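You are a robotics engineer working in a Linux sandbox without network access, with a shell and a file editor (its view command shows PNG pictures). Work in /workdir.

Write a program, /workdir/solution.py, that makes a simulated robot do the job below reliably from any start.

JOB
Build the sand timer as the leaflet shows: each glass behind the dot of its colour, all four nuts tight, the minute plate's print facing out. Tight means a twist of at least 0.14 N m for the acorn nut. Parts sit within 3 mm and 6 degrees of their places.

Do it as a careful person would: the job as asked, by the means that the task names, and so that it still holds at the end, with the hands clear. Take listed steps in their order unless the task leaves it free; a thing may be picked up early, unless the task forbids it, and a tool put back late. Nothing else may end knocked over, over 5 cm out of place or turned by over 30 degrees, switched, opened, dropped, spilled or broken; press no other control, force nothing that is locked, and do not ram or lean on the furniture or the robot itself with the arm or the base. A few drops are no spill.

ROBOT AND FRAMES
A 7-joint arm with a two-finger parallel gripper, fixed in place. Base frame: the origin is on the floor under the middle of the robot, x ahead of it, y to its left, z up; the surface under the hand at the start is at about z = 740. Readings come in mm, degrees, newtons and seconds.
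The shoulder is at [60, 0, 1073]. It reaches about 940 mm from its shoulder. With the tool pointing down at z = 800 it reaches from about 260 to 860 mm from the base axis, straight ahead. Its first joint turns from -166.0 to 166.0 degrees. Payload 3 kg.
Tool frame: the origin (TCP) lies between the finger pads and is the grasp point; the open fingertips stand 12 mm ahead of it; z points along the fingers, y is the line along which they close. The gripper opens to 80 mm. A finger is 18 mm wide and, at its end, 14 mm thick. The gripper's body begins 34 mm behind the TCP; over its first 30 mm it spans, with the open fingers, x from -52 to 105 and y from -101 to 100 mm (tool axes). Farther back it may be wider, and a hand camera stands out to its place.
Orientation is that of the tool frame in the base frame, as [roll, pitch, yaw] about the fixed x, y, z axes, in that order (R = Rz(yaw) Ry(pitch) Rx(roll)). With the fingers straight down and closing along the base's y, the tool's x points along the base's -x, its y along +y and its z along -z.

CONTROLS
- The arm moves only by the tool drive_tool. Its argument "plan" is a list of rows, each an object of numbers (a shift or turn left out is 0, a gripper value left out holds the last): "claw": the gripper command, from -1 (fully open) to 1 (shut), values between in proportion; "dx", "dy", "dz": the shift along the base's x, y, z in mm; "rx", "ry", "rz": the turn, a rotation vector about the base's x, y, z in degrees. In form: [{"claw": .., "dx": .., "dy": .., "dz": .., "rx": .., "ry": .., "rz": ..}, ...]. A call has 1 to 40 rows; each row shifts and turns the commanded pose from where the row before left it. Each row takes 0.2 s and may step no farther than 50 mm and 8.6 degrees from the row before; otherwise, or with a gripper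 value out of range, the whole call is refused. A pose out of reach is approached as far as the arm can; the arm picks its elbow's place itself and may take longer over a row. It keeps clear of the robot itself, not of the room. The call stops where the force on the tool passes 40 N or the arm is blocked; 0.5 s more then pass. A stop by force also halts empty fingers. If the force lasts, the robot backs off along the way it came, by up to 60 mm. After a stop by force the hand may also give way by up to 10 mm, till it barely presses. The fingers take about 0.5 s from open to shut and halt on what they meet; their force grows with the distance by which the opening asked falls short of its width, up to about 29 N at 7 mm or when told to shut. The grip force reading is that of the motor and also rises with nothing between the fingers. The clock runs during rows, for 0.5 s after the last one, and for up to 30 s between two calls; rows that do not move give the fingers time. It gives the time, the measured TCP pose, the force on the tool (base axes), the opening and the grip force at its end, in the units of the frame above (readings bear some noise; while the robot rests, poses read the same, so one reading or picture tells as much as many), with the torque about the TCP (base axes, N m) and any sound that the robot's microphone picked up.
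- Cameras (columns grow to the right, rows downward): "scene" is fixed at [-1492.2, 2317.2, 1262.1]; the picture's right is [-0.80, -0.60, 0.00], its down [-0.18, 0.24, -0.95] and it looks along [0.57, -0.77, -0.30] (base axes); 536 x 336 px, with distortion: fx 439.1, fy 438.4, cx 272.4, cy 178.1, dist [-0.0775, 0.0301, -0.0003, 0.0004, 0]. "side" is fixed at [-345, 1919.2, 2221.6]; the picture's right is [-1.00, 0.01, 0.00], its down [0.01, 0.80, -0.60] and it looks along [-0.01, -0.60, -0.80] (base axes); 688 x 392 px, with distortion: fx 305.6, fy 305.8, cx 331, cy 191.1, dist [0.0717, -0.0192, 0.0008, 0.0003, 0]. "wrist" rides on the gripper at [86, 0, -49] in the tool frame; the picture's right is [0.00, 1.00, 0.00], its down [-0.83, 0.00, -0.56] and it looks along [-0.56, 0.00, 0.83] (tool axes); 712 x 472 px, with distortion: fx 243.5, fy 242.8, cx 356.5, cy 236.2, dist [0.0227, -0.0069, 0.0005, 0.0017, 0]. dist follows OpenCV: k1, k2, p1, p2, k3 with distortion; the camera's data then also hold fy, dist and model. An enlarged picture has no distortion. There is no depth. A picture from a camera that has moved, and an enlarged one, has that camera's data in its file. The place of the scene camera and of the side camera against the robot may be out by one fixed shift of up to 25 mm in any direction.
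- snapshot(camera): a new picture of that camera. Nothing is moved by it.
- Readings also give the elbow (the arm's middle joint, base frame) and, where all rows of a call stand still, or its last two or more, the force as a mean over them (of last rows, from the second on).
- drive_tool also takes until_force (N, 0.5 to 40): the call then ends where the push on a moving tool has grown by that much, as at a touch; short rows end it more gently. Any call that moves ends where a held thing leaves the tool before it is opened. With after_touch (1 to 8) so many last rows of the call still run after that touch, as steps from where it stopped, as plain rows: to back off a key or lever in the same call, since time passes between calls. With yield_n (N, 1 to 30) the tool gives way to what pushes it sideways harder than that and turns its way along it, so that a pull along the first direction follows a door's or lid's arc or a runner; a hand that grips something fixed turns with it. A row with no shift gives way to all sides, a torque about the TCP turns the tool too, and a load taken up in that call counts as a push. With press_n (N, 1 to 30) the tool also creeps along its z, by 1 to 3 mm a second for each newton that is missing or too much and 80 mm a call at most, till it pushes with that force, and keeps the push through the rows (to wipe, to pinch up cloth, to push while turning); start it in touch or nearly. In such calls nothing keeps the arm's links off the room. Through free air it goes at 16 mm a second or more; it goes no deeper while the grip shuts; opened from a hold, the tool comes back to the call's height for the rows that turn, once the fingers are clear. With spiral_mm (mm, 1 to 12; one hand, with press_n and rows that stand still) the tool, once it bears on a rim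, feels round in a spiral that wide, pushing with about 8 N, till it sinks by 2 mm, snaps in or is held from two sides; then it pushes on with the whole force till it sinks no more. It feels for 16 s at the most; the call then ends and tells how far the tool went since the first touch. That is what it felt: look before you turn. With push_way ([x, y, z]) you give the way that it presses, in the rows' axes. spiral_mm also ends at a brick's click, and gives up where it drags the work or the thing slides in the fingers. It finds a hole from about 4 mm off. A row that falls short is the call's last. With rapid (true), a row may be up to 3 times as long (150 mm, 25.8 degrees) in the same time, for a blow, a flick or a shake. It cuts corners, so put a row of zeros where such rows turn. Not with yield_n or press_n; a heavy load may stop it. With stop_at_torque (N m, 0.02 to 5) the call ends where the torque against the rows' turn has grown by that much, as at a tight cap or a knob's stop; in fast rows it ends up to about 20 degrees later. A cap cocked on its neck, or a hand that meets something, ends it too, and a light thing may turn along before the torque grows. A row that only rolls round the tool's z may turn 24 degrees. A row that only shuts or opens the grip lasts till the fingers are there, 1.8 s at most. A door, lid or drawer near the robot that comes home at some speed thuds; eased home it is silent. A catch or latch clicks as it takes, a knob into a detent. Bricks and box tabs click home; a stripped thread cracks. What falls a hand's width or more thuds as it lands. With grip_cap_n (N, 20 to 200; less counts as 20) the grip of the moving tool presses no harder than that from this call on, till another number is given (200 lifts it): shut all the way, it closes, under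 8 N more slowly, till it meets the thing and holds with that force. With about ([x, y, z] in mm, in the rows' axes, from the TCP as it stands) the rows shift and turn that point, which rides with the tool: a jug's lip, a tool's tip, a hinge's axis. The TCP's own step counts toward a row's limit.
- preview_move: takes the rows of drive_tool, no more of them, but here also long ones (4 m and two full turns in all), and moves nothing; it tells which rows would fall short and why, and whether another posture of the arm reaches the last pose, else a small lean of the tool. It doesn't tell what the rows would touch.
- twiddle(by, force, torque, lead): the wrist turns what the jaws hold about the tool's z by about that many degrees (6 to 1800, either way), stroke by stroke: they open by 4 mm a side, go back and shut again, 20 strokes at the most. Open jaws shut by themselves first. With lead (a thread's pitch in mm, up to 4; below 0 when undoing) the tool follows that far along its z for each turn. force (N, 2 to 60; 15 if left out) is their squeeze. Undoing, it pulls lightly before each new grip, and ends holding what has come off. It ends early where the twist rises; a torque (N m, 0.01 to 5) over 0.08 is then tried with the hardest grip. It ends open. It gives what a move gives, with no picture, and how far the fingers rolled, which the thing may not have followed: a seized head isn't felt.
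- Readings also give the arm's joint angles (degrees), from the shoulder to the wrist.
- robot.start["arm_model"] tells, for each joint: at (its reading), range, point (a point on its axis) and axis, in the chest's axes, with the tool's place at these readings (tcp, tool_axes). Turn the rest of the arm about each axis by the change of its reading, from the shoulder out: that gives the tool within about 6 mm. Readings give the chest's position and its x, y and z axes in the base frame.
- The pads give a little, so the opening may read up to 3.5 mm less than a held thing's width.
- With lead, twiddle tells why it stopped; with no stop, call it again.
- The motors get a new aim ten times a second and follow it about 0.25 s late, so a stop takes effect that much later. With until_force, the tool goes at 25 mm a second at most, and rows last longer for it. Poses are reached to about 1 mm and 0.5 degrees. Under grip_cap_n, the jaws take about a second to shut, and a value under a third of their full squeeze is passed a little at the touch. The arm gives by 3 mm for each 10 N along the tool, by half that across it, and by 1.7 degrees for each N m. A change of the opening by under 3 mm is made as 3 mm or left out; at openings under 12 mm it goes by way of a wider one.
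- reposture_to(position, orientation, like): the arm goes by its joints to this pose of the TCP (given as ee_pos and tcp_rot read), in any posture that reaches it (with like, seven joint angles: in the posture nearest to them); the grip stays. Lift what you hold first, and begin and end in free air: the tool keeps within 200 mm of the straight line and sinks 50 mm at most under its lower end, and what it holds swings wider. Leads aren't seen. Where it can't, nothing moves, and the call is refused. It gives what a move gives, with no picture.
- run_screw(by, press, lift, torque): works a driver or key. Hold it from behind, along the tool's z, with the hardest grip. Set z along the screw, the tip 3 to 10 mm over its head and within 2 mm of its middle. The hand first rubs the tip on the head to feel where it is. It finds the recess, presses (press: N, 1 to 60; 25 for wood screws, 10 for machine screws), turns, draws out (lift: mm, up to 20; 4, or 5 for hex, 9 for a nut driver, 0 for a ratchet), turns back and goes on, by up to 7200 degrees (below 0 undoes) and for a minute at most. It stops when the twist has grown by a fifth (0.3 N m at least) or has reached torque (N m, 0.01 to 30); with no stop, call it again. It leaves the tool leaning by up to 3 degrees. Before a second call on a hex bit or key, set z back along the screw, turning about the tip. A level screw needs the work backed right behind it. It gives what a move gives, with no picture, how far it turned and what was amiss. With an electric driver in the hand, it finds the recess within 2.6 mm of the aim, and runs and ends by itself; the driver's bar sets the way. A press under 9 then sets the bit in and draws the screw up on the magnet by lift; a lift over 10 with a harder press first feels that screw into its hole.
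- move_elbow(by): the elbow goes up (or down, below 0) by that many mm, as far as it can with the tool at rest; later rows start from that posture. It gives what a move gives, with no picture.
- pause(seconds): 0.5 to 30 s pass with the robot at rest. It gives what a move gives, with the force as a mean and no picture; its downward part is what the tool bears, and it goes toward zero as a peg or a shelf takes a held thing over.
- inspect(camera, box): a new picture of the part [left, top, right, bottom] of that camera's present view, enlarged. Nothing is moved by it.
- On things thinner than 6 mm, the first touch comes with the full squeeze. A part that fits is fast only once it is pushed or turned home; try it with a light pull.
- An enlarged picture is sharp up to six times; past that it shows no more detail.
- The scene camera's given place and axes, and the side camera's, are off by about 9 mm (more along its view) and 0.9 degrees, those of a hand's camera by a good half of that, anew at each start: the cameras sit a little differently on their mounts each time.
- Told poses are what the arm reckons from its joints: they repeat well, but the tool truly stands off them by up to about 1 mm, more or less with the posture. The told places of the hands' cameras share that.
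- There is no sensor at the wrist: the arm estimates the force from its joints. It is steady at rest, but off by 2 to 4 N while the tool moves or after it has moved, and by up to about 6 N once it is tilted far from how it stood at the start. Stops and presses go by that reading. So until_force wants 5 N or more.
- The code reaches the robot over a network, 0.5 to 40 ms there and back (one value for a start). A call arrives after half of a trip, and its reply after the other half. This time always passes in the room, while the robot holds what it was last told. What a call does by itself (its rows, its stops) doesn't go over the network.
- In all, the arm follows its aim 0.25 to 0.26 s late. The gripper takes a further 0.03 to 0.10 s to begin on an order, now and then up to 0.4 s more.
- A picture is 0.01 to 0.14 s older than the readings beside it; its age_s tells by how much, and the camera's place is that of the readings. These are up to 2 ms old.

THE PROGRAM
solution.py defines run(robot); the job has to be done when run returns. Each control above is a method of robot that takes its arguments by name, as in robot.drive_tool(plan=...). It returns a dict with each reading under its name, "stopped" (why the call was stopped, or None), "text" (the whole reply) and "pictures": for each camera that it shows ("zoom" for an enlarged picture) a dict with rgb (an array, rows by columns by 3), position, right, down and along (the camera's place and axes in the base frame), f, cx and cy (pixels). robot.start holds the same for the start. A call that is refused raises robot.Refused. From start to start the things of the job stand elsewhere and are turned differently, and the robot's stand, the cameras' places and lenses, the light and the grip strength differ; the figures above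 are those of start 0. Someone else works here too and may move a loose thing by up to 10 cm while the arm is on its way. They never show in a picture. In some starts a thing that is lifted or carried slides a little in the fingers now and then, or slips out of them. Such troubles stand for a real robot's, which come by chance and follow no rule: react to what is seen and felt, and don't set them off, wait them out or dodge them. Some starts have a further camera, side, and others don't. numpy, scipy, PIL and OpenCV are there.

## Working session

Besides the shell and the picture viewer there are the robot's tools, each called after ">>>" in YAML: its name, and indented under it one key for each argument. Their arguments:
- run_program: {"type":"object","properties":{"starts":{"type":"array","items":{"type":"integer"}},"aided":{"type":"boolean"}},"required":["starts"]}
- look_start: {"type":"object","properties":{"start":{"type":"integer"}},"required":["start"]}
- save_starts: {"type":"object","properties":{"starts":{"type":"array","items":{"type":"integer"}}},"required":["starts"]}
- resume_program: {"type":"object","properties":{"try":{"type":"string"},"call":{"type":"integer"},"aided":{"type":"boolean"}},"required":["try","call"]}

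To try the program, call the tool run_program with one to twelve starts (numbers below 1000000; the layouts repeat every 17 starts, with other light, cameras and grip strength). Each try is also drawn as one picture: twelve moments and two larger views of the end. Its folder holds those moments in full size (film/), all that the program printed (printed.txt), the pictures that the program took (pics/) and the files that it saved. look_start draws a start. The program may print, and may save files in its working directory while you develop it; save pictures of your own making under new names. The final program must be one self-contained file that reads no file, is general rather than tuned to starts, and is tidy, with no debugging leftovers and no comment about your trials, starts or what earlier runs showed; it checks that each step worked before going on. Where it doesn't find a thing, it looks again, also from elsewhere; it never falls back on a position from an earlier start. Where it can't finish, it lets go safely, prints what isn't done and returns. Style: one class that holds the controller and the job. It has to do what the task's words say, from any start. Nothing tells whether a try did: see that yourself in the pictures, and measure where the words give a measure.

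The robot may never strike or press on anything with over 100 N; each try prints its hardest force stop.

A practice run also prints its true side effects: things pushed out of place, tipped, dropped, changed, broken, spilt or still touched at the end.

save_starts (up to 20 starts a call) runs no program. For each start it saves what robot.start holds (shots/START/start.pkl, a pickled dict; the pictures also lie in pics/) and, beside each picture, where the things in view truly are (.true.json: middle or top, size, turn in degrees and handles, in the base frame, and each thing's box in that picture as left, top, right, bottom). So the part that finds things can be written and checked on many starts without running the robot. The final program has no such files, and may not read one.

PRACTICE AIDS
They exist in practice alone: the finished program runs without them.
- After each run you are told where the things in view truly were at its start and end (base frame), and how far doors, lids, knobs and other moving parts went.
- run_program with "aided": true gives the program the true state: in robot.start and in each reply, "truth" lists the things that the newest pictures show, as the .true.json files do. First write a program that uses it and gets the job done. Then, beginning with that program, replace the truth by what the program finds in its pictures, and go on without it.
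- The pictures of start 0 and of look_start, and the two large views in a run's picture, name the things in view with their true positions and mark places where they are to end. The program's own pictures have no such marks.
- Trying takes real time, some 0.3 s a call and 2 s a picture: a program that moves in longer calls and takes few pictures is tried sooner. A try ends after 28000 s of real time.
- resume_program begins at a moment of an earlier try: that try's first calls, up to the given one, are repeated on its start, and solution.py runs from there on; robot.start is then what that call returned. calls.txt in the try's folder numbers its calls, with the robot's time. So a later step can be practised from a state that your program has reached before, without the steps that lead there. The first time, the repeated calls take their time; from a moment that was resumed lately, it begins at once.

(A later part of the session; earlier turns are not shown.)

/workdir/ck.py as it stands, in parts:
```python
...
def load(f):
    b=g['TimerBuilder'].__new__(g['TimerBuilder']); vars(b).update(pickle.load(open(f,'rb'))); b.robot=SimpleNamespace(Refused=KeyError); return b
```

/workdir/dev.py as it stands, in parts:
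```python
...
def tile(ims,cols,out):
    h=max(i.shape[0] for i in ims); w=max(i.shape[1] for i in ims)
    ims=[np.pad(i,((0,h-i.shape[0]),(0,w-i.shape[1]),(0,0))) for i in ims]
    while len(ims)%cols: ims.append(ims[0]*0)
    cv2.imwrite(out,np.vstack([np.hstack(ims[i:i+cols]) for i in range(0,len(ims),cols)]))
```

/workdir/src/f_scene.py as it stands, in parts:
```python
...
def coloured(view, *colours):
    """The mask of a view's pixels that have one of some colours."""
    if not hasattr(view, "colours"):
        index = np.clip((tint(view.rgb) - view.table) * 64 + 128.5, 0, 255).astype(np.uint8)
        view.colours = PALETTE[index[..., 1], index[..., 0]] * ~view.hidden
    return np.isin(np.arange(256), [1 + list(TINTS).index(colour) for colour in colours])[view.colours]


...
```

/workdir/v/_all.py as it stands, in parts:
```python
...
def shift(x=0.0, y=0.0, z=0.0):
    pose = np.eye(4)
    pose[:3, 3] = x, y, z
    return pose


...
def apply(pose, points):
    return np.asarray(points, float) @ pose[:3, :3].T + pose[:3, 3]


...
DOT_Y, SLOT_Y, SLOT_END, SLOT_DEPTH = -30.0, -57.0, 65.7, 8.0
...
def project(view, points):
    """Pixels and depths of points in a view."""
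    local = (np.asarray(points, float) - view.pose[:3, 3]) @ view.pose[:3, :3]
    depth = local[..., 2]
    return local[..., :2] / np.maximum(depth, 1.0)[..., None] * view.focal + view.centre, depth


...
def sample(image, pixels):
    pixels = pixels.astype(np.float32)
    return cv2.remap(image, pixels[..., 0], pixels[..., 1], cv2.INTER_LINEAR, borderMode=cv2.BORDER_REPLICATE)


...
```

```bash
cd /workdir; cat devwrap.py | head -150; cat ck.py; ls runs/032_start189 | head -80
```

```text
# ================= development wrapper =================
import pickle, time, traceback, os, sys
np.set_printoptions(legacy='1.25', suppress=True, precision=1, linewidth=200)
LOG = open('log.txt', 'w')
class Proxy:
    def __init__(s, robot, n):
        s._r = robot; s.n = n; s.start = robot.start; s.Refused = robot.Refused; s.t = robot.start['time']; s.truth = robot.start.get('truth')
    def __getattr__(s, name):
        f = getattr(s._r, name)
        def g(**kw):
            try: r = f(**kw)
            except s.Refused as e:
                log('REFUSED', name, str(e)[:200]); raise
            s.n += 1; s.t = r.get('time', s.t); s.truth = r.get('truth', s.truth)
            if name != 'inspect' and (r.get('stopped') or name == 'twiddle' or 'sound' in r['text']):
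                log('  ', name, 'pos', r['ee_pos'], 'F', r['ft_force'], 'gap', r['finger_gap'], (r['stopped'] or '')[:70], [x[:90] for x in r['text'].split('\n') if 'sound' in x or 'roll' in x])
            return r
        return g
PX = None
def log(*a):
    print('%4d %6.1f' % (PX.n, PX.t), *a, file=LOG, flush=True)
def draw(view, items, name):
    s = 500 / view.rgb.shape[1]
    im = cv2.resize(view.rgb[..., ::-1].copy(), None, fx=s, fy=s, interpolation=cv2.INTER_AREA)
    for edges, pose, col in items:
        for p in outline(view, edges, pose)[1]:
            cv2.circle(im, tuple(np.round(((p + .5) * s - .5) * 16).astype(int)), 8, col, -1, cv2.LINE_AA, 4)
    cv2.imwrite('o%04d_%s.jpg' % (PX.n, name), im, [cv2.IMWRITE_JPEG_QUALITY, 88])
def tiltof(T): return np.degrees(np.arcsin(np.clip([T[2, 0], T[2, 1]], -1, 1)))
def near_truth(kind, P):
    key = {'base': 'base', 'top': 'top'}.get(kind, kind)
    c = [t for t in (PX.truth or []) if key in t['name'] and 'centre' in t]
    if not c: return ''
    t = min(c, key=lambda t: np.linalg.norm(np.array(t['centre']) - P))
    return 'TRUE-est %s yaw %s tilt %s' % (np.array(t['centre']) - P, t.get('yaw'), t.get('tilt'))
class Dev(TimerBuilder):
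    def look(s, *a, **k):
        s._v = v = super().look(*a, **k)
        if OPT.get('save'): pickle.dump(dict(view=v, tool=s.tool, gap=s.gap, base=s.base, held=s.held, steps=s.steps), open('v%04d.pkl' % PX.n, 'wb'))
        return v
    def fit_base(s, views, guess, reach):
        pose, score = super().fit_base(views, guess, reach)
        log('  base', 'score %.2f' % score, 'd', difference(guess, pose)[[0, 1, 2, 5]], near_truth('base', apply(pose, [0, -12, 68.5])))
        if views: draw(views[0], [(timer_edges([x for x in s.steps if x.placed]), pose, (0, 255, 255))], 'base')
        return pose, score
    def sight_rod(s, step):
        b0 = s.base; super().sight_rod(step); rod = s.base @ shift(*step.pose[:2, 3])
        log('  rod %.2f' % match([s._v], tip_edges, rod, .2), 'd', (s.base - b0)[:3, 3], near_truth('base', apply(s.base, [0, -12, 68.5])))
        draw(s._v, [(tip_edges, rod, (255, 0, 0))], 'rod')
    def sight(s, part, reach):
        p0 = part.pose
        try: return super().sight(part, reach)
        finally:
            log('  sight', part.kind, 'match %.2f' % match([s._v], EDGES[part.kind], part.pose, 0.5), 'd', difference(p0, part.pose), near_truth(part.kind, middle_of(part)))
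            draw(s._v, [(EDGES[part.kind], part.pose, (0, 255, 255))], 'sight_' + part.kind)
    def sight_held(s):
        h0 = s.held.hold; super().sight_held(); e = EDGES[s.held.kind]
        free = refine([s._v], e, s.tool @ s.held.hold, np.c_[s.tool[:3, :3].T, np.zeros((3, 3))])
        log('  held', s.held.kind, 'match %.2f -> %.2f' % (match([s._v], e, s.tool @ h0, 0.5), match([s._v], e, s.tool @ s.held.hold, 0.5)), 'd', difference(h0, s.held.hold),
            'free %.2f' % match([s._v], e, free, 0.5), difference(s.held.hold, inverse(s.tool) @ free)[:3], near_truth(s.held.kind, apply(s.tool @ s.held.hold, [0, 0, HEIGHTS[s.held.kind] / 2])))
        draw(s._v, [(e, s.tool @ s.held.hold, (0, 255, 255))], 'held_' + s.held.kind)
    def sight_fitted(s, step):
        r = super().sight_fitted(step); e = EDGES[step.kind]; place = s.base @ step.pose
        pose = place if r is None else shift(*r) @ place
        log('  check %.2f' % match([s._v], e, pose, 0.5), r); draw(s._v, [(e, pose, (0, 255, 255))], 'fitted_' + step.kind); return r
    def sight_plate(s):
        r = super().sight_plate(); log('  check plate %.2f' % r.score, r.end, r.out, 'sway %.1f' % r.sway, near_truth('plate', apply(s.base, [0, SLOT_Y, 30])))
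        draw(s._v, [(plate_edges, s.base @ (plate_in_slot(r.end, r.out) if r.end else shift(0, SLOT_Y, 14)), (0, 255, 255))], 'slot'); return r
    def sight_edge(s):
        r = super().sight_edge(); log('  edge %.2f' % r, [t['foot_top_z'] for t in PX.truth or [] if 'plate' in t['name']]); cv2.imwrite('o%04d_edge.jpg' % PX.n, s._v.rgb[..., ::-1]); return r
    def push_plate(s, step):
        log('PUSH'); super().push_plate(step)
    def move(s, *a, **k):
        super().move(*a, **k)
        if k.get('step', 45) <= 4: log('  pre-err', difference(s.tool, s.aim), 'F', s.reading['ft_force'])
    def carry(s, way, goal):
        g = globals(); real = g['low_path']; t = time.process_time(); t0 = PX.t
        def spy(*a):
            p = real(*a); log('  path', None if p is None else np.round(lowest(a[1], np.array(p), [a[-1]])).astype(int).tolist(), 'cpu %.1f' % (time.process_time() - t)); return p
        g['low_path'] = spy
        try: super().carry(way, goal)
        finally: g['low_path'] = real
        log('  carried in %.1f' % (PX.t - t0), 'joints off', np.array(s.reading['joint angles']) - postures(s.arm, [goal])[0][0], 'err', difference(s.tool, goal))
    def grip(s, gap):
        super().grip(gap); log('  grip', gap, '->', s.gap, s.reading['grasp_force'])
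    def feel(s, goal, *a, **k):
        r = super().feel(goal, *a, **k); log('  feel', r, 'short by', difference(s.tool, goal)[:3], difference(s.tool, goal)[3:], 'F', s.reading['ft_force']); return r
    def take(s, way):
        log('TAKE', way.part.kind, way.part.colour, middle_of(way.part), 'upright' if is_upright(way.part) else 'LYING', 'tilt', tiltof(way.pose), 'merit %.0f' % way.merit)
        super().take(way)
    def install(s, way):
        log('INSTALL', s.held.kind, 'at', (inverse(s.base) @ way.pose @ s.held.hold)[:3, 3], 'tilt', tiltof(way.pose), 'merit %.0f' % way.merit); super().install(way)
    def set_down(s):
        log('SET DOWN', s.held.kind); super().set_down(); log('  at', middle_of(s.loose[-1]), is_upright(s.loose[-1]))
    def shift_timer(s, goal):
        log('SHIFT TIMER', (goal - s.base)[:2, 3]); super().shift_timer(goal)
    def screw(s, *a):
        if OPT.get('noscrew'): s.grip(32); return s.move(shift(z=30) @ s.aim)
        return super().screw(*a)
    def take_stock(s, views):
        r = super().take_stock(views)
        log('STOCK', r, 'base', s.base[:3, 3], '%.1f' % heading(s.base[:3, 0]), 'corr', difference(np.eye(4), s.correction), 'leaflet', s.leaflet is not None)
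        for p in s.loose: log('     ', p.kind, p.colour, middle_of(p), '%.2f' % p.score, '' if is_upright(p) else 'LYING')
        return r
    def advance(s):
        pickle.dump({k: v for k, v in vars(s).items() if k not in ('robot', '_v', 'reading') and not callable(v)}, open('ck%04d.pkl' % PX.n, 'wb'))
        if OPT.get('until') and s.due()[0].kind == OPT['until']: raise SystemExit
        t = time.process_time()
        try: super().advance()
        except (RuntimeError, s.robot.Refused) as e:
            log('TROUBLE', e); s._tr = getattr(s, '_tr', 0) + 1
            if s._tr >= OPT.get('troubles', 99): print('Trouble:', e); raise SystemExit
            raise
        finally: log('-- cpu %.1f' % (time.process_time() - t))
def run(robot):
    global PX
    ck = OPT.get('resume')
    PX = Proxy(robot, int(ck[-8:-4]) if ck else 0)
    if ck:
        b = Dev.__new__(Dev); vars(b).update(pickle.load(open(ck, 'rb'))); b.robot = PX; b._tr = 0
        b.reading = robot.start
        if 'ee_pos' in robot.start: b.read(robot.start)
    else: b = Dev(PX)
    t0 = time.time()
    try:
        if 'experiment' in globals(): experiment(b)
        else: b.run()
    except SystemExit: pass
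    except Exception: print(traceback.format_exc()[-900:]); log(traceback.format_exc())
    print('done %d/%d sim %.0f real %.0f cpu %.0f' % (sum(x.done for x in b.steps), len(b.steps), PX.t, time.time() - t0, time.process_time()))
from dev import *
import sys,time
g=load_src(); globals().update(g)
np.set_printoptions(legacy='1.25',suppress=True,precision=1,linewidth=200)
def load(f):
    b=g['TimerBuilder'].__new__(g['TimerBuilder']); vars(b).update(pickle.load(open(f,'rb'))); b.robot=SimpleNamespace(Refused=KeyError); return b
calls.txt
ck0000.pkl
ck0062.pkl
ck0071.pkl
ck0085.pkl
ck0095.pkl
ck0110.pkl
ck0120.pkl
ck0135.pkl
ck0145.pkl
ck0159.pkl
ck0169.pkl
ck0183.pkl
ck0193.pkl
ck0208.pkl
ck0218.pkl
ck0232.pkl
ck0242.pkl
ck0256.pkl
ck0262.pkl
ck0300.pkl
ck0337.pkl
ck0374.pkl
ck0411.pkl
ck0448.pkl
ck0485.pkl
film
film.png
log.txt
o0065_sight_seat.jpg
o0067_sight_seat.jpg
o0074_base.jpg
o0075_held_seat.jpg
o0077_base.jpg
o0078_held_seat.jpg
o0084_base.jpg
o0085_fitted_seat.jpg
o0089_sight_seat.jpg
o0091_sight_seat.jpg
o0098_base.jpg
o0099_held_seat.jpg
o0101_base.jpg
o0102_held_seat.jpg
o0109_base.jpg
o0110_fitted_seat.jpg
o0114_sight_seat.jpg
o0116_sight_seat.jpg
o0124_base.jpg
o0125_held_seat.jpg
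o0127_base.jpg
o0128_held_seat.jpg
o0134_base.jpg
o0135_fitted_seat.jpg
o0139_sight_glass.jpg
o0141_sight_glass.jpg
o0148_base.jpg
o0149_held_glass.jpg
o0151_base.jpg
o0152_held_glass.jpg
o0158_base.jpg
o0159_fitted_glass.jpg
o0163_sight_glass.jpg
o0165_sight_glass.jpg
o0172_base.jpg
o0173_held_glass.jpg
o0175_base.jpg
o0176_held_glass.jpg
o0182_base.jpg
o0183_fitted_glass.jpg
o0187_sight_glass.jpg
o0189_sight_glass.jpg
o0197_base.jpg
o0198_held_glass.jpg
o0200_base.jpg
o0201_held_glass.jpg
o0207_base.jpg
o0208_fitted_glass.jpg
o0212_sight_cap.jpg
o0214_sight_cap.jpg
o0221_base.jpg
```

```bash
cd /workdir; tail -60 runs/032_start189/log.txt | cut -c1-260
```

```text
 374  424.2       top walnut [ 474.4 -163.   745. ] 0.92 
 374  424.2       nut yellow [ 578.6 -154.4  753.9] 0.91 
 374  424.2       nut yellow [ 581.5 -294.7  751. ] 0.85 LYING
 374  424.2       nut yellow [ 582.4 -196.9  751. ] 0.80 LYING
 374  424.2       nut yellow [ 453.8 -365.8  751. ] 0.79 LYING
 374  424.2       plate ivory [781.9  49.1 760.9] 0.72 
 374  424.2 -- cpu 15.7
 374  424.2 TROUBLE there is no way to fit a cap
 374  424.2 -- cpu 1.2
 375  440.6   grip 0 -> 0.0 26.4
 411  463.6   base score 0.95 d [ 0.1 -0.2 -0.2 -0.1] 
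 411  463.6 STOCK True base [646.3  36.8 739.7] 72.6 corr [-5.  -2.5 -7.4  0.1 -0.3 -0. ] leaflet True
 411  463.6       cap steel [907.5 458.8 753.4] 0.72 
 411  463.6       spindle wood [ 748.2 -352.8  795.9] 0.87 
 411  463.6       spindle wood [ 759.8 -293.6  795.9] 0.86 
 411  463.6       spindle wood [ 771.2 -234.4  795.9] 0.84 
 411  463.6       spindle wood [ 783.1 -175.3  795.9] 0.80 
 411  463.6       top walnut [ 474.3 -163.   744.9] 0.92 
 411  463.6       nut yellow [ 578.5 -154.5  753.9] 0.91 
 411  463.6       nut yellow [ 581.6 -294.9  751. ] 0.87 LYING
 411  463.6       nut yellow [ 582.4 -196.1  751. ] 0.79 LYING
 411  463.6       nut yellow [ 453.6 -366.1  751. ] 0.77 LYING
 411  463.6       plate ivory [782.   50.4 760.9] 0.76 
 411  463.6 -- cpu 16.5
 411  463.6 TROUBLE there is no way to fit a cap
 411  463.6 -- cpu 1.4
 412  480.8   grip 0 -> 0.0 25.7
 448  505.2   base score 0.96 d [0.1 0.2 0.  0. ] 
 448  505.2 STOCK True base [646.3  37.  739.7] 72.7 corr [-5.  -2.5 -7.4  0.1 -0.3 -0. ] leaflet True
 448  505.2       cap steel [908.2 458.2 753.4] 0.69 
 448  505.2       spindle wood [ 771.6 -234.6  795.9] 0.86 
 448  505.2       spindle wood [ 747.9 -352.2  795.9] 0.83 
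 448  505.2       spindle wood [ 783.3 -175.3  795.9] 0.82 
 448  505.2       spindle wood [ 759.8 -293.1  795.9] 0.80 
 448  505.2       top walnut [ 474.5 -163.1  744.7] 0.92 
 448  505.2       nut yellow [ 578.5 -154.9  753.9] 0.88 
 448  505.2       nut yellow [ 581.4 -295.1  751. ] 0.84 LYING
 448  505.2       nut yellow [ 453.7 -366.1  751. ] 0.81 LYING
 448  505.2       nut yellow [ 581.7 -197.3  751. ] 0.79 LYING
 448  505.2       plate ivory [782.2  49.8 760.9] 0.80 
 448  505.2 -- cpu 16.3
 448  505.2 TROUBLE there is no way to fit a cap
 448  505.2 -- cpu 1.2
 449  522.0   grip 0 -> 0.0 26.2
 485  544.8   base score 0.96 d [-0.2 -0.1  0.2  0. ] 
 485  544.8 STOCK True base [646.1  37.  740. ] 72.7 corr [-5.  -2.5 -7.4  0.1 -0.3 -0. ] leaflet True
 485  544.8       cap steel [908.3 458.1 753.4] 0.69 
 485  544.8       spindle wood [ 771.5 -234.6  795.9] 0.86 
 485  544.8       spindle wood [ 783.1 -175.5  795.9] 0.85 
 485  544.8       spindle wood [ 759.8 -293.2  795.9] 0.84 
 485  544.8       spindle wood [ 748.  -352.1  795.9] 0.84 
 485  544.8       top walnut [ 474.4 -163.   744.9] 0.92 
 485  544.8       nut yellow [ 578.4 -154.8  753.9] 0.89 
 485  544.8       nut yellow [ 581.5 -294.9  751. ] 0.83 LYING
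 485  544.8       nut yellow [ 581.5 -196.8  751. ] 0.82 LYING
 485  544.8       nut yellow [ 453.8 -365.7  751. ] 0.79 LYING
 485  544.8       plate ivory [782.1  49.8 760.9] 0.76 
 485  544.8 -- cpu 15.6
 485  544.8 TROUBLE there is no way to fit a cap
 485  544.8 -- cpu 1.3
```

```bash
cd /workdir; grep -n "STOCK" -A8 runs/032_start195/log.txt | sed -n 1,75p | cut -c1-200; ls runs/032_start195/pics | sed -n '1,5p;$p'; ls runs/032_start195/pics | wc -l; cat dev.py | head -60
```

```text
2:  62   46.9 STOCK True base [617.    3.8 740.1] -80.7 corr [ 1.5  0.1  6.1 -0.2 -0.2  0.1] leaflet True
3-  62   46.9       seat wood [759.1  50.5 750.1] 0.93 
4-  62   46.9       seat wood [450.6 -68.1 750.1] 0.90 
5-  62   46.9       seat wood [612.9 168.9 750.1] 0.89 
6-  62   46.9       glass blue [783.1 324.4 793.6] 0.74 
7-  62   46.9       glass yellow [782.6 254.5 793.6] 0.76 
8-  62   46.9       glass red [600.1 486.  787.6] 0.86 
9-  62   46.9       cap steel [709.6 161.9 753.6] 0.78 
10-  62   46.9       cap steel [398.1 316.9 753.6] 0.73 
--
361: 496  734.2 STOCK False base [616.3   3.2 739.7] -81.2 corr [ 1.5  0.1  6.1 -0.2 -0.2  0.1] leaflet True
362- 496  734.2       nut yellow [ 536.5 -278.1  754.1] 0.89 
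363- 496  734.2       nut yellow [ 512.8 -321.8  750.1] 0.87 LYING
364- 496  734.2       nut yellow [ 493.7 -272.4  751.2] 0.80 LYING
365: 526  762.4 STOCK False base [616.3   3.2 739.7] -81.2 corr [ 1.5  0.1  6.1 -0.2 -0.2  0.1] leaflet True
366- 526  762.4       nut yellow [ 536.8 -278.1  754.1] 0.91 
367- 526  762.4       nut yellow [ 511.9 -321.   750.1] 0.90 LYING
368- 526  762.4       nut yellow [ 493.8 -272.5  751.2] 0.81 LYING
369- 526  762.4 -- cpu 11.8
370- 526  762.4 TAKE nut yellow [ 536.8 -278.1  754.1] upright tilt [0. 0.] merit -2
371- 529  771.9   sight nut match 0.95 d [0.1 0.1 0.  0.  0.  0. ] 
372- 531  773.7   sight nut match 0.97 d [ 0.2 -0.3  0.   0.   0.   0. ] 
373- 533  776.5   feel False short by [ 0.4 -0.2 -0.1] [-0.1 -0.   0. ] F [1.0, 0.0, -0.1]
--
499: 702 1401.0 STOCK False base [613.5   3.3 739.5] -81.3 corr [ 1.5  0.1  6.1 -0.2 -0.2  0.1] leaflet True
500: 732 1424.2 STOCK False base [613.5   3.3 739.5] -81.3 corr [ 1.5  0.1  6.1 -0.2 -0.2  0.1] leaflet True
501- 732 1424.2 -- cpu 8.4
502- 732 1424.2 TROUBLE no plate was found
503- 732 1424.2 -- cpu 0.0
504- 733 1427.6   grip 0 -> 0.0 21.4
505- 769 1450.5   base score 0.91 d [-0.1 -0.1  0.1 -0.1] 
506: 769 1450.5 STOCK False base [613.4   3.1 739.6] -81.4 corr [ 1.5  0.1  6.1 -0.2 -0.2  0.1] leaflet True
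507: 799 1476.2 STOCK False base [613.4   3.1 739.6] -81.4 corr [ 1.5  0.1  6.1 -0.2 -0.2  0.1] leaflet True
508- 799 1476.2 -- cpu 9.7
509- 799 1476.2 TROUBLE no plate was found
510- 799 1476.2 -- cpu 0.0
511- 800 1479.9   grip 0 -> 0.0 21.2
512- 836 1504.2   base score 0.95 d [ 0.2  0.  -0.1  0.1] 
513: 836 1504.2 STOCK False base [613.6   3.2 739.5] -81.3 corr [ 1.5  0.1  6.1 -0.2 -0.2  0.1] leaflet True
514: 866 1527.8 STOCK False base [613.6   3.2 739.5] -81.3 corr [ 1.5  0.1  6.1 -0.2 -0.2  0.1] leaflet True
515- 866 1527.8 -- cpu 10.2
516- 866 1527.8 TROUBLE no plate was found
517- 866 1527.8 -- cpu 0.0
518- 867 1532.3   grip 0 -> 0.0 21.0
519- 903 1558.3   base score 0.91 d [-0.2  0.1  0.2 -0.1] 
520: 903 1558.3 STOCK False base [613.4   3.3 739.7] -81.3 corr [ 1.5  0.1  6.1 -0.2 -0.2  0.1] leaflet True
521: 933 1584.1 STOCK False base [613.4   3.3 739.7] -81.3 corr [ 1.5  0.1  6.1 -0.2 -0.2  0.1] leaflet True
522- 933 1584.1 -- cpu 8.2
523- 933 1584.1 TROUBLE no plate was found
524- 933 1584.1 -- cpu 0.0
525- 934 1587.2   grip 0 -> 0.0 21.5
526- 970 1611.5   base score 0.93 d [ 0.4 -0.  -0.3  0.1] 
527: 970 1611.5 STOCK False base [613.8   3.3 739.4] -81.2 corr [ 1.5  0.1  6.1 -0.2 -0.2  0.1] leaflet True
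528:1000 1636.6 STOCK False base [613.8   3.3 739.4] -81.2 corr [ 1.5  0.1  6.1 -0.2 -0.2  0.1] leaflet True
529-1000 1636.6 -- cpu 8.9
530-1000 1636.6 TROUBLE no plate was found
531-1000 1636.6 -- cpu 0.0
532-1001 1640.0   grip 0 -> 0.0 20.7
533-1037 1664.2   base score 0.94 d [-0.  -0.1  0.2 -0. ] 
534:1037 1664.2 STOCK False base [613.7   3.1 739.6] -81.3 corr [ 1.5  0.1  6.1 -0.2 -0.2  0.1] leaflet True
535:1067 1687.9 STOCK False base [613.7   3.1 739.6] -81.3 corr [ 1.5  0.1  6.1 -0.2 -0.2  0.1] leaflet True
536-1067 1687.9 -- cpu 9.1
537-1067 1687.9 TROUBLE no plate was found
538-1067 1687.9 -- cpu 0.0
000_scene.json
000_scene.png
000_side.json
000_side.png
000_wrist.json
997_zoom.png
1030
import pickle,glob,numpy as np,cv2
def load_src(*names):
    g={}
    src=''.join(open(f).read() for f in sorted(glob.glob('/workdir/src/*.py')) if not names or f.split('/')[-1][0] in names)
    open('/workdir/v/_all.py','w').write(src)
    exec(compile(src,'/workdir/v/_all.py','exec'),g); return g
def told(pic):
    T=np.eye(4); M=np.c_[pic['right'],pic['down'],pic['along']]; u,_,v=np.linalg.svd(M); T[:3,:3]=u@v; T[:3,3]=pic['position']; return T
from types import SimpleNamespace
def mkview(pic,M=np.eye(4)):
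    T=told(pic)
    return SimpleNamespace(rgb=pic['rgb'],focal=pic['f'],centre=np.array([pic['cx'],pic['cy']]),told=T,pose=T@M,hidden=np.zeros(pic['rgb'].shape[:2],bool))
def overlay(g,view,edges,pose,s=1,im=None,col=(0,255,255)):
    if im is None: im=cv2.resize(view.rgb[...,::-1].copy(),None,fx=s,fy=s,interpolation=cv2.INTER_CUBIC)
    P,px,n=g['outline'](view,edges,pose)
    if len(px):
        d=g['edge_distance'](view,px,n)
        for p,e in zip(px,d):
            cv2.circle(im,tuple(np.round(((p+.5)*s-.5)*16).astype(int)),16 if s>=1 else 8,col if e<=1.5 else (255,0,255),-1,cv2.LINE_AA,4)
    return im
def tile(ims,cols,out):
    h=max(i.shape[0] for i in ims); w=max(i.shape[1] for i in ims)
    ims=[np.pad(i,((0,h-i.shape[0]),(0,w-i.shape[1]),(0,0))) for i in ims]
    while len(ims)%cols: ims.append(ims[0]*0)
    cv2.imwrite(out,np.vstack([np.hstack(ims[i:i+cols]) for i in range(0,len(ims),cols)]))
```

View /workdir/runs/032_start195/film.png

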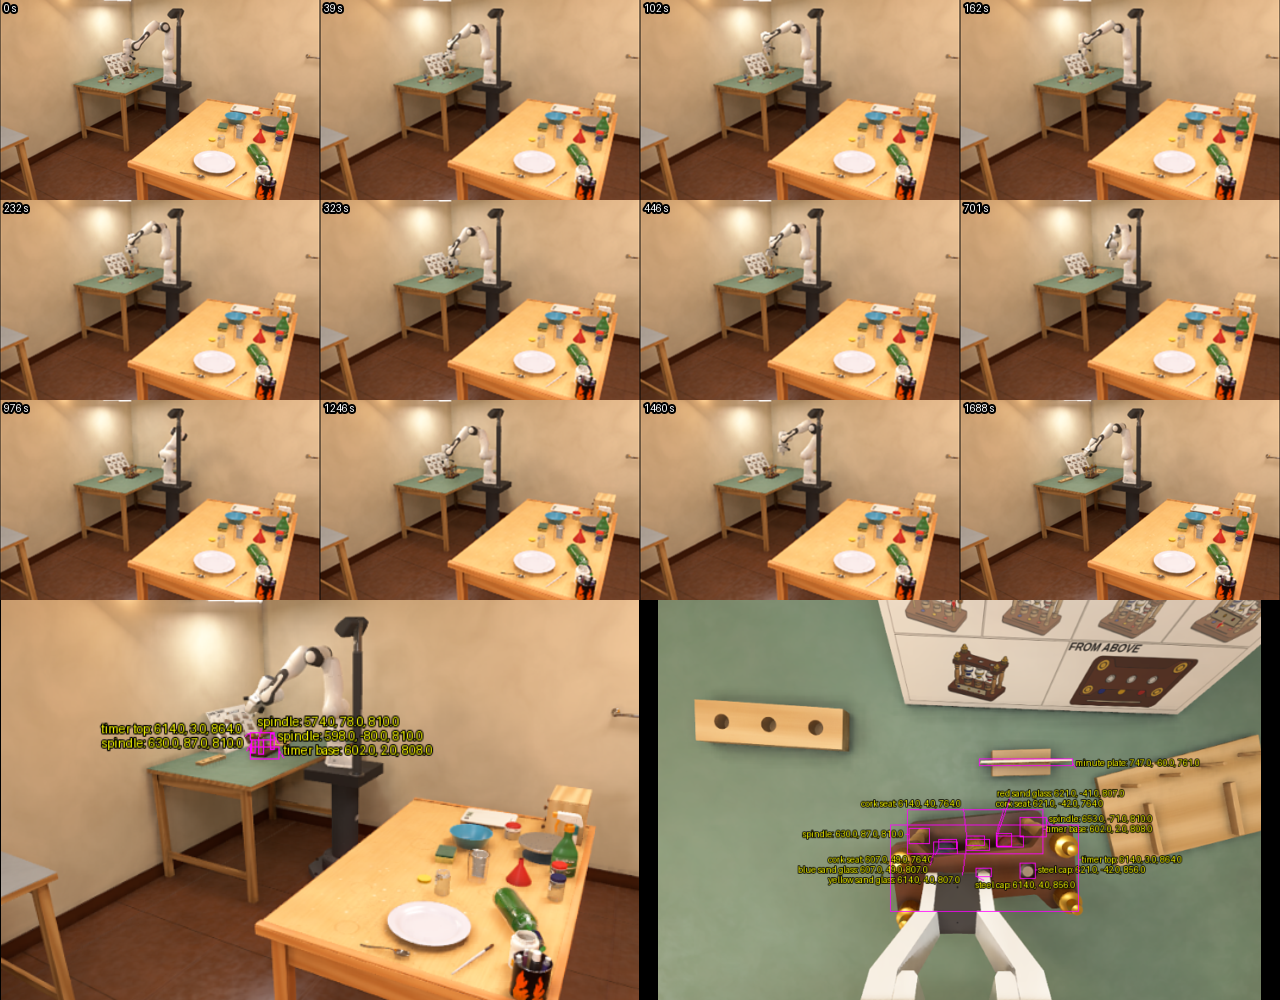

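```bash
cd /workdir; for r in 190 203; do echo == $r; grep -n -i "passed\|force on\|40 N\|blocked\|backed" runs/032_start$r/log.txt | head; done; grep -h -o "\] gap [0-9.]* .*" runs/032_*/log.txt | sed 's/\] gap [0-9.]* //' | cut -c1-50 | sed 's/[0-9.]\+/N/g' | sort | uniq -c | sort -rn | head -20; cat runs/032_start190/printed.txt; cat runs/032_start203/printed.txt
```

```text
== 190
37:  81   94.0    drive_tool pos [521.4, 47.9, 776.7] F [-2.3, -0.7, 2.7] gap 28.8 stopped in row 10: the force on the tool changed by as much as was ask []
57: 105  121.8    drive_tool pos [477.2, 58.7, 784.8] F [-0.9, 0.4, 0.8] gap 28.8 stopped in row 5: the force on the tool changed by as much as was aske []
59: 106  123.8    drive_tool pos [477.3, 59.2, 778.5] F [-1.1, 0.6, 0.3] gap 28.8 stopped in row 7: the force on the tool changed by as much as was aske []
79: 130  153.9    drive_tool pos [564.2, 35.4, 778.3] F [-1.6, -0.9, -0.9] gap 28.6 stopped in row 9: the force on the tool changed by as much as was aske []
99: 154  184.1    drive_tool pos [520.1, 47.1, 854.5] F [-1.5, 0.7, -0.2] gap 18.5 stopped in row 13: the force on the tool changed by as much as was ask []
119: 178  213.2    drive_tool pos [564.3, 35.4, 856.1] F [-2.3, -0.5, 1.4] gap 18.7 stopped in row 15: the force on the tool changed by as much as was ask []
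139: 202  242.3    drive_tool pos [475.7, 59.5, 854.2] F [-0.8, 0.0, 0.2] gap 18.5 stopped in row 13: the force on the tool changed by as much as was ask []
159: 226  270.9    drive_tool pos [521.7, 47.0, 862.3] F [-1.9, -0.3, 2.6] gap 26.0 stopped in row 14: the force on the tool changed by as much as was ask []
179: 250  298.3    drive_tool pos [565.8, 34.7, 861.8] F [-2.1, 0.4, 1.2] gap 25.5 stopped in row 14: the force on the tool changed by as much as was ask []
199: 274  324.5    drive_tool pos [476.8, 58.7, 862.3] F [-2.0, 0.2, 0.3] gap 26.0 stopped in row 14: the force on the tool changed by as much as was ask []
== 203
37:  81   98.0    drive_tool pos [458.2, 140.2, 776.9] F [-0.6, 0.3, 2.8] gap 28.7 stopped in row 10: the force on the tool changed by as much as was ask []
57: 105  126.6    drive_tool pos [483.3, 103.1, 786.5] F [0.4, 2.1, -0.4] gap 29.1 stopped in row 6: the force on the tool changed by as much as was aske []
59: 106  127.7    drive_tool pos [483.2, 102.9, 786.4] F [-0.5, 1.0, 0.8] gap 29.1 stopped in row 3: the force on the tool changed by as much as was aske []
62: 108  135.8    drive_tool pos [483.0, 102.3, 779.8] F [0.2, 1.4, 1.0] gap 29.1 stopped in row 5: the force on the tool changed by as much as was aske []
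79: 127  181.5    drive_tool pos [352.3, -244.1, 834.1] F [-0.8, -0.3, 1.5] gap 19.0 stopped in row 6: the force on the tool changed by as much as was aske []
95: 144  212.7    drive_tool pos [456.1, -438.4, 766.2] F [-0.5, 3.3, 1.6] gap 28.6 stopped in row 6: the force on the tool changed by as much as was aske []
114: 166  243.4    drive_tool pos [432.3, 178.1, 778.0] F [-0.3, -0.3, 2.0] gap 29.1 stopped in row 9: the force on the tool changed by as much as was aske []
134: 190  272.7    drive_tool pos [458.5, 139.0, 854.3] F [-0.4, -0.6, -0.5] gap 18.7 stopped in row 15: the force on the tool changed by as much as was ask []
154: 214  301.7    drive_tool pos [432.3, 179.6, 854.1] F [-0.3, 1.1, 0.9] gap 18.9 stopped in row 14: the force on the tool changed by as much as was ask []
174: 238  330.7    drive_tool pos [481.9, 100.5, 854.3] F [-0.3, 1.3, 2.0] gap 19.0 stopped in row 15: the force on the tool changed by as much as was ask []
    201 stopped in row N: the force on the tool changed by
    100 stopped in row N: the force on the tool changed b
     90  ['fingers rolled: N']
     88 the twist at the wrist rose to the torque asked fo
      6 stopped in row N: the held thing left the tool; th
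      3 the force on the tool passed its limit at N N (th
      3 stopped in row N: the held thing left the tool; t
Trouble: the nut has slipped out of the fingers
The sand timer is built.
done 19/19 sim 1495 real 4211 cpu 106
Trouble: the top is not where it was
The sand timer is built.
done 19/19 sim 1657 real 4604 cpu 159
```

```bash
cd /workdir; cat t33.py | head -40; ls -t t*.py | head -8; grep -l "pics" t*.py sv*.py
```

```text
from ck import *
import glob,re
def swing(v,tool,hold):
    pads=tool@shift(z=PAD); across,closing,along=tool[:3,:3].T
    local=inverse(pads)@tool@hold
    edges=lambda eye: (lambda r: np.c_[apply(local,r[:,:3]),r[:,3:]@local[:3,:3].T])(np.vstack([line_edge([-65,y,32],[65,y,32],1) for y in(-1.5,1.5)]))
    p=pads
    for _ in range(3): p=refine([v],edges,p,[[*closing,0,0,0],[0,0,0,*along],[0,0,0,*(closing*30)]],(0.6,0.4,0.4))
    return difference(np.eye(4),inverse(pads)@p)[4], heading(hold[[2,0],2])
for f in sorted(glob.glob('runs/02[01]_*/log.txt'))+sorted(glob.glob('runs/027_*/log.txt')):
    out=[]; 
    for l in open(f):
        if ' held plate' in l:
            n=int(l.split()[0])
            try: d=pickle.load(open(f[:-7]+'v%04d.pkl'%n,'rb'))
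            except Exception: continue
            s,h=swing(d['view'],d['tool'],d['held'].hold)
            out.append('%.1f(%.0f)'%(s,h))
        if ' feel ' in l and out and 'INSTALL' in last: out.append('F'+re.search(r'by \[(.*?)\]',l).group(1).split()[2])
        if re.search('INSTALL|TAKE|PUSH|SET DOWN',l): last=l
    print(f[5:17],' '.join(out))
t35.py
t34.py
t33.py
t32.py
t31.py
t30.py
t29.py
t28.py
sv.py
sv2.py
```

```bash
cd /workdir; for r in 190 203; do echo == $r; grep -B8 -A5 "passed its limit" runs/032_start$r/log.txt | cut -c1-220; done; cat sv2.py | head -50
```

```text
== 190
 477  733.5   rod 0.77 d [0.  0.1 0. ] 
 478  733.5   held nut match 0.93 -> 0.93 d [ 0.2  0.1 -0.1 -0.1 -0.1  0. ] free 0.93 [ 0. -0. -0.] 
 479  735.2   pre-err [-0.2  0.5  0.1 -0.2 -0.   0.1] F [-0.8, -0.6, -0.2]
 481  737.6    drive_tool pos [435.9, 40.5, 889.7] F [0.3, -0.5, 2.4] gap 20.5 stopped in row 5: the force on the tool changed by as much as was aske []
 481  737.6   feel True short by [-0.1  0.4 -5.7] [-0.3 -0.1  0.1] F [0.3, -0.5, 2.4]
 482  756.9    twiddle pos [435.4, 40.2, 888.4] F [-0.3, 0.2, -1.4] gap 32.8  ['fingers rolled: 360.0']
 483  756.9   check 0.95 [ 0.  -1.2  5.1]
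 484  758.0   pre-err [-0.1 -0.5  0.  -0.   0.4  0. ] F [0.2, 1.7, 0.7]
 485  807.0    twiddle pos [427.2, 41.7, 887.8] F [-1.6, 0.2, -1.0] gap 26.6 the force on the tool passed its limit at 40 N (the readings are from  ['fingers rolled: 730.0']
 486  807.0   check 0.64 [-5.   4.5  4.4]
 487  808.4   pre-err [ 0.5 -0.6  0.2 -0.3 -0.1 -0. ] F [-1.5, -1.0, -0.8]
 488  867.2    twiddle pos [427.2, 42.3, 885.3] F [0.0, 0.8, -0.7] gap 32.6  ['fingers rolled: 900.0']
 489  867.2   check 0.96 [-3.  -1.2  0.7]
 490  868.4   pre-err [ 0.2 -0.2 -0.1 -0.3  0.1 -0. ] F [-0.3, 0.7, -0.7]
== 203
 511  676.5    drive_tool pos [478.8, 58.1, 890.7] F [1.1, 1.8, 1.4] gap 20.7 stopped in row 5: the force on the tool changed by as much as was aske []
 511  676.5   feel True short by [-0.4  0.4 -5.9] [ 0.   0.1 -0. ] F [1.1, 1.8, 1.4]
 512  702.8    twiddle pos [478.0, 57.2, 889.0] F [-0.3, 2.2, -1.0] gap 32.6  ['fingers rolled: 360.0']
 513  702.8   check 0.97 [-0.7 -0.9  5. ]
 514  703.9   pre-err [-0.4  0.  -0.6 -0.2 -0.1 -0. ] F [0.4, 1.9, -2.0]
 515  763.0    twiddle pos [477.5, 56.7, 886.8] F [0.3, 0.7, -0.5] gap 32.6  ['fingers rolled: 1040.0']
 516  763.0   check 0.96 [-0.5 -0.4  2.4]
 517  764.2   pre-err [-0.1 -0.5 -0.1  0.2 -0.2  0. ] F [-0.6, 1.3, -1.1]
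 518  785.0    twiddle pos [476.3, 56.1, 886.1] F [-2.6, 0.5, 0.5] gap 20.7 the force on the tool passed its limit at 40 N (the readings are from  ['fingers rolled: 180.0']
 519  785.8   grip 36 -> 35.9 0.2
 521  787.1   base score 0.89 d [-0.6 -0.3  0.1 -0.9] 
 522  787.1   check 0.97 [0.2 0.6 0.8]
 522  787.1 -- cpu 2.3
 526  792.6   base score 0.90 d [ 0.2  0.2 -0.3  0.1] 
--
 578  904.3    drive_tool pos [389.3, 192.2, 891.0] F [0.2, 0.7, -0.6] gap 20.6 stopped in row 6: the force on the tool changed by as much as was aske []
 578  904.3   feel True short by [ 0.4 -0.3 -5.4] [ 0.1 -0.2 -0. ] F [0.2, 0.7, -0.6]
 579  930.8    twiddle pos [389.3, 192.0, 890.0] F [1.0, 1.3, 0.2] gap 32.6  ['fingers rolled: 360.0']
 580  930.8   check 0.95 [-0.4  0.3  4.8]
 581  932.0   pre-err [-0.5 -0.   0.6  0.4 -0.1  0. ] F [0.1, 0.4, -0.1]
 582  991.3    twiddle pos [387.7, 191.4, 884.2] F [0.2, 1.6, -1.0] gap 32.6  ['fingers rolled: 1040.0']
 583  991.3   check 0.96 [-0.9  0.   2.6]
 584  992.5   pre-err [-0.  -0.6 -0.3  0.  -0.1 -0. ] F [-0.3, 0.2, -1.1]
 585  993.8    twiddle pos [386.7, 192.4, 887.3] F [-3.5, 0.6, 0.3] gap 20.7 the force on the tool passed its limit at 40 N (the readings are from  ['fingers rolled: 0.0']
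 586  994.6   grip 36 -> 35.9 0.1
 588  995.9   base score 0.92 d [-0.  -0.3  0.3  0.8] 
 589  995.9   check 0.96 [0.  0.7 2.3]
 589  995.9 -- cpu 2.3
 593 1003.7   base score 0.95 d [-0.4 -0.1 -0.1 -0.1] 
from sv import *
g=load_src(); globals().update({k:v for k,v in g.items() if k[0]!='_'})
import time,os,sys
def tiles(n,cal=True):
    d=pickle.load(open(path(n),'rb')); out=[]; ref=None
    M,W=pickle.load(open(f'v/cal_{n}.pkl','rb')) if cal else (np.eye(4),None)
    for v in d['views']:
        for p in v['pics']: p['rgb']=cv2.imdecode(p['rgb'],1)
        if ref is None: ref=table_tint(p['rgb'])
        rgb,f,c=stitch(v['pics']); T=told(p)
        w=SimpleNamespace(rgb=np.nan_to_num(rgb).round().astype(np.uint8),hidden=np.isnan(rgb[...,0]),focal=f,centre=c,told=T,pose=T@M,name=v['name'],table=ref,tool=v['tool'],gap=v['gap']); hide_hand(w,v['tool'],v['gap'],1.5 if cal else 6); out.append(w)
    th=[]
    for t in d['truth']+d['start']['truth']:
        if not any(t['name']==u['name'] and np.hypot(*np.subtract(t['centre'][:2],u['centre'][:2]))<8 for u in th): th.append(t)
    return d,out,th,W
```

```bash
cd /workdir; ls runs/032_start1{88,90,91,94}/o*slot.jpg runs/032_start1{88,90}/o*sight_plate.jpg; cat mont.py; python mont.py v/m.png 3 500 $(for r in 188 190 191 194 196 197; do ls runs/032_start$r/o*slot.jpg | tail -1; done); cat exp19.py; cat mk.sh
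```

```text
runs/032_start188/o0587_sight_plate.jpg
runs/032_start188/o0589_sight_plate.jpg
runs/032_start188/o0616_slot.jpg
runs/032_start188/o0628_slot.jpg
runs/032_start190/o0657_sight_plate.jpg
runs/032_start190/o0659_sight_plate.jpg
runs/032_start190/o0686_slot.jpg
runs/032_start190/o0698_slot.jpg
runs/032_start191/o0706_slot.jpg
runs/032_start191/o0718_slot.jpg
runs/032_start194/o0672_slot.jpg
runs/032_start194/o0684_slot.jpg
import sys,cv2,numpy as np
# usage: mont.py out cols w [r] files...
out=sys.argv[1]; cols=int(sys.argv[2]); w=int(sys.argv[3]); fs=sys.argv[4:]
rot=fs[0]=='r'
if rot: fs=fs[1:]
ims=[]
for f in fs:
    im=cv2.imread(f)
    if rot: im=im[::-1,::-1]
    im=cv2.resize(im,(w,int(w*im.shape[0]/im.shape[1])),interpolation=cv2.INTER_CUBIC if w>im.shape[1] else cv2.INTER_AREA)
    cv2.putText(im,f.split('/')[-1][:-4],(3,12),0,0.45,(0,0,255),1); ims.append(im)
h=max(i.shape[0] for i in ims)
ims=[np.pad(i,((0,h-i.shape[0]),(0,0),(0,0))) for i in ims]
while len(ims)%cols: ims.append(ims[0]*0)
cv2.imwrite(out,np.vstack([np.hstack(ims[i:i+cols]) for i in range(0,len(ims),cols)]))
def plate_only(b):
    for s in b.steps[:-1]: s.done = True
    real = b.scene
    def scene(without=(), timer=True):
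        for s in b.steps[:-1]: s.placed = True
        try: return real(without, timer)
        finally:
            for s in b.steps[:-1]: s.placed = False
    b.scene = scene
    b.plan_shifting = lambda: None
def experiment(b):
    plate_only(b)
    def tp(): return [t for t in PX.truth if 'plate' in t['name']][0]
    rl = b.lower_plate; offs = list(np.random.permutation([-2.2, -1.2, 0, 1.2, 2.2])) + [np.random.choice([-6.5, 6.5]), 0, 0, 0, 0]
    es = []; se = b.sight_edge
    def sight_edge(): es.append(se()); return es[-1]
    b.sight_edge = sight_edge
    def lower_plate(step, target):
        o = offs.pop(0) if offs else 0
        r = rl(step, shift(*o * b.base[:2, 1]) @ target)
        print('T', o, 'foot', tp()['foot_top_z'][0], r, '%.2f %.2f' % (es[-2], es[-1] - es[-2]), end=' | ')
        return r and len(offs) < 4
    b.lower_plate = lower_plate
    b.run()
#!/bin/bash
# usage: mk.sh "dict(...)" [experiment file]   |  mk.sh final
cd /workdir
if [ "$1" = final ]; then cat src/*.py > solution.py; else { cat src/*.py; echo; echo "OPT = ${1:-dict()}"; cat devwrap.py; [ -n "$2" ] && cat $2; } > solution.py; fi
python -m py_compile solution.py && wc -l solution.py
```

View /workdir/v/m.png

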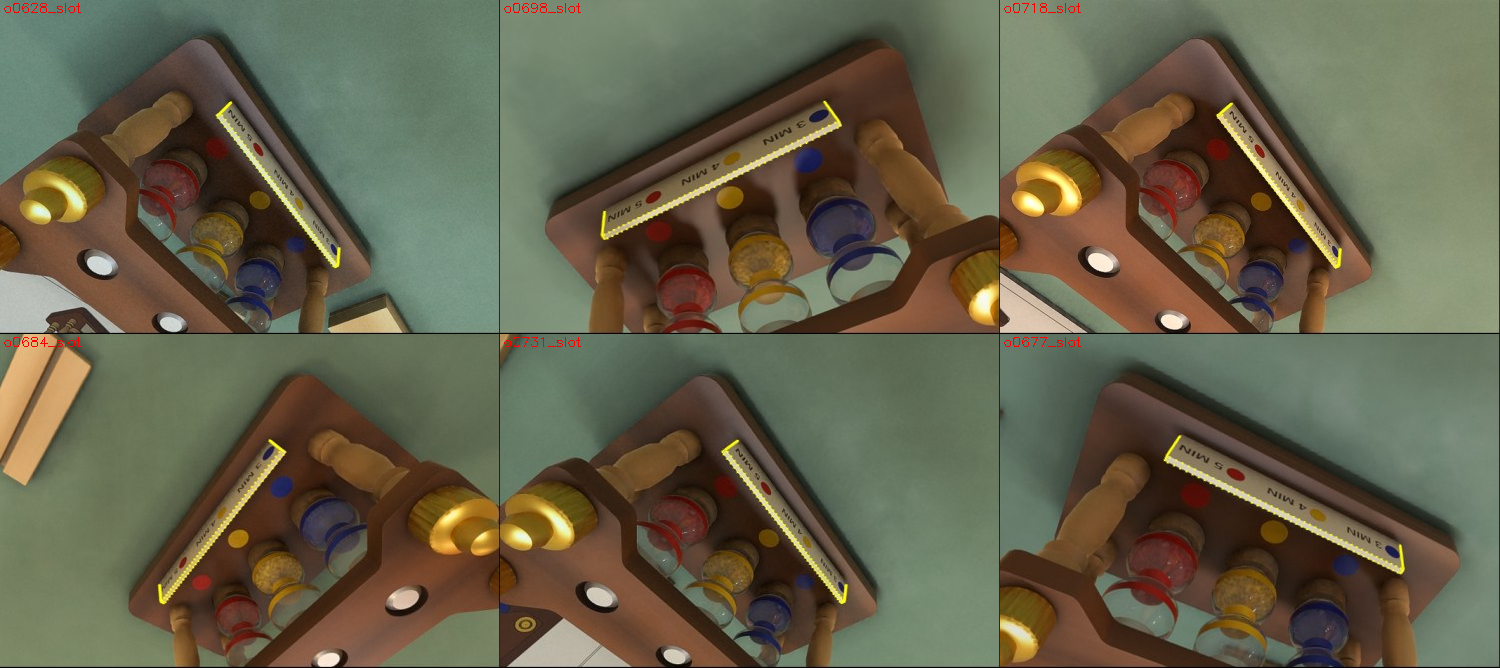

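```bash
cd /workdir; python - <<'E'
import json,glob
for n in range(17):
    ts=[t for f in glob.glob(f'shots/{n}/pics/*.true.json') for t in (lambda d: d if isinstance(d,list) else d.get('things',d))(json.load(open(f))) if 'plate' in t['name'] and 'minute' in t['name']]
    print(n, ts[0] if n<2 and ts else (ts[0]['centre'],ts[0].get('yaw')) if ts else None)
E
grep -h "plate" runs/032_*/log.txt | grep ivory | awk '{print $NF}' | sort | tr '\n' ' '; ls runs/032_start195/pics | sed -n '20,24p'; cat runs/032_start195/pics/997_zoom.json; sed -n '665,705p' runs/032_start195/calls.txt | cut -c1-100 | head -14
```

```text
0 {'name': 'minute plate', 'centre': [750.0, 11.0, 761.0], 'size': [130.0, 3.0, 32.0], 'yaw': -104.0, 'tilt': 0, 'foot_top_z': [745.0, 777.0], 'box': [381, 271, 456, 298]}
1 {'name': 'minute plate', 'centre': [763.0, 71.0, 761.0], 'size': [130.0, 3.0, 32.0], 'yaw': -86.0, 'tilt': 0, 'foot_top_z': [745.0, 777.0], 'box': [243, 295, 300, 308]}
2 ([780.0, 50.0, 761.0], -90.0)
3 ([759.0, 82.0, 761.0], -103.0)
4 None
5 ([760.0, 120.0, 761.0], -85.0)
6 ([780.0, 50.0, 761.0], -90.0)
7 ([805.0, 148.0, 761.0], -91.0)
8 ([747.0, -60.0, 761.0], -86.0)
9 ([764.0, -69.0, 761.0], -96.0)
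10 ([757.0, 43.0, 761.0], -85.0)
11 ([785.0, 101.0, 761.0], -89.0)
12 ([746.0, -86.0, 761.0], -83.0)
13 ([839.0, 59.0, 761.0], -88.0)
14 ([766.0, 60.0, 761.0], -73.0)
15 ([540.0, 614.0, 761.0], -63.0)
16 ([787.0, 7.0, 761.0], -86.0)
-12 -12 -13 -13 -15 -18 -19 -20 -20 -21 0.53 0.59 0.64 0.65 0.67 0.68 0.72 0.76 0.76 0.76 0.78 0.78 0.80 0.80 0.81 0.82 0.84 0.84 0.84 0.85 0.85 0.86 0.86 0.86 0.88 0.89 0.89 0.89 0.90 0.90 0.91 0.92 0.92 0.93 0.93 013_zoom.png
014_zoom.json
014_zoom.png
015_zoom.json
015_zoom.png
{"position": [322.7, -85.9, 1098.9], "right": [0.2556, 0.9668, -0.0021], "down": [0.7998, -0.2102, 0.5624], "along": [0.5432, -0.1455, -0.8269], "f": 486.3, "cx": 11.1, "cy": 8.6, "age_s": 0.023}665 1380.5 s drive_tool
666 1381.4 s drive_tool
667 1383.1 s reposture_to
668 1384.0 s drive_tool
669 1384.0 s inspect
670 1384.0 s inspect
671 1384.1 s inspect
672 1384.1 s inspect
673 1386.0 s reposture_to
674 1386.9 s drive_tool
675 1386.9 s inspect
676 1386.9 s inspect
677 1386.9 s inspect
678 1386.9 s inspect
```

```bash
cd /workdir; cp -r src src_v6; cat > t36.py <<'E'
from ck import *
import glob
ims=[]
for r in (188,190,191,194,196,197,187,192):
    f=sorted(glob.glob(f'runs/032_start{r}/o*slot.jpg'))[-1]; n=f.split('/')[-1][1:5]
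    d=pickle.load(open(f'runs/032_start{r}/v{n}.pkl','rb')); v=d['view']; pose=d['base']@shift(0,SLOT_Y,14)
    xs=np.arange(-70,70,.2); zs=np.arange(36,0,-.2)
    P=np.stack(np.broadcast_arrays(xs[None],-1.5,zs[:,None]),-1)
    px=project(v,apply(pose,P))[0]
    im=sample(v.rgb,px); ims.append(im[...,::-1].copy())
    coloured(v,'red')
    c=v.colours[px[...,1].round().astype(int).clip(0,v.rgb.shape[0]-1),px[...,0].round().astype(int).clip(0,v.rgb.shape[1]-1)]
    pal=np.array([(0,0,0),(0,128,0),(200,200,200),(255,255,255),(80,160,220),(30,50,100),(0,255,255),(0,0,255),(255,0,0)],np.uint8)
    ims.append(pal[c])
    print(r,[(k,P[(c==i)&(abs(P[...,2]-20)<9)].mean(0)) for k,i in(('b',8),('y',6),('r',7))])
tile(ims,2,'v/m.png')
E
python t36.py 2>&1 | grep -v Warn
```

```text
188 [('b', array([-58.6,  -1.5,  19.2])), ('y', array([-12.4,  -1.5,  19.5])), ('r', array([33.6, -1.5, 19. ]))]
190 [('b', array([-59.1,  -1.5,  19.6])), ('y', array([-12.8,  -1.5,  19.5])), ('r', array([35.1, -1.5, 19.2]))]
191 [('b', array([-59. ,  -1.5,  20.4])), ('y', array([-13. ,  -1.5,  20.1])), ('r', array([32.8, -1.5, 19.4]))]
194 [('b', array([-59.2,  -1.5,  20.3])), ('y', array([-13. ,  -1.5,  20. ])), ('r', array([33.9, -1.5, 17.7]))]
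196 [('b', array([-59.5,  -1.5,  19.4])), ('y', array([-13.3,  -1.5,  19.6])), ('r', array([33.1, -1.5, 19.1]))]
197 [('b', array([-59.1,  -1.5,  19.9])), ('y', array([-12.9,  -1.5,  19.6])), ('r', array([33.6, -1.5, 18.7]))]
187 [('b', array([-58.3,  -1.5,  19.7])), ('y', array([-11.9,  -1.5,  19.9])), ('r', array([34.5, -1.5, 19.8]))]
192 [('b', array([-58.6,  -1.5,  20.4])), ('y', array([-12.5,  -1.5,  20. ])), ('r', array([33.7, -1.5, 19.9]))]
```

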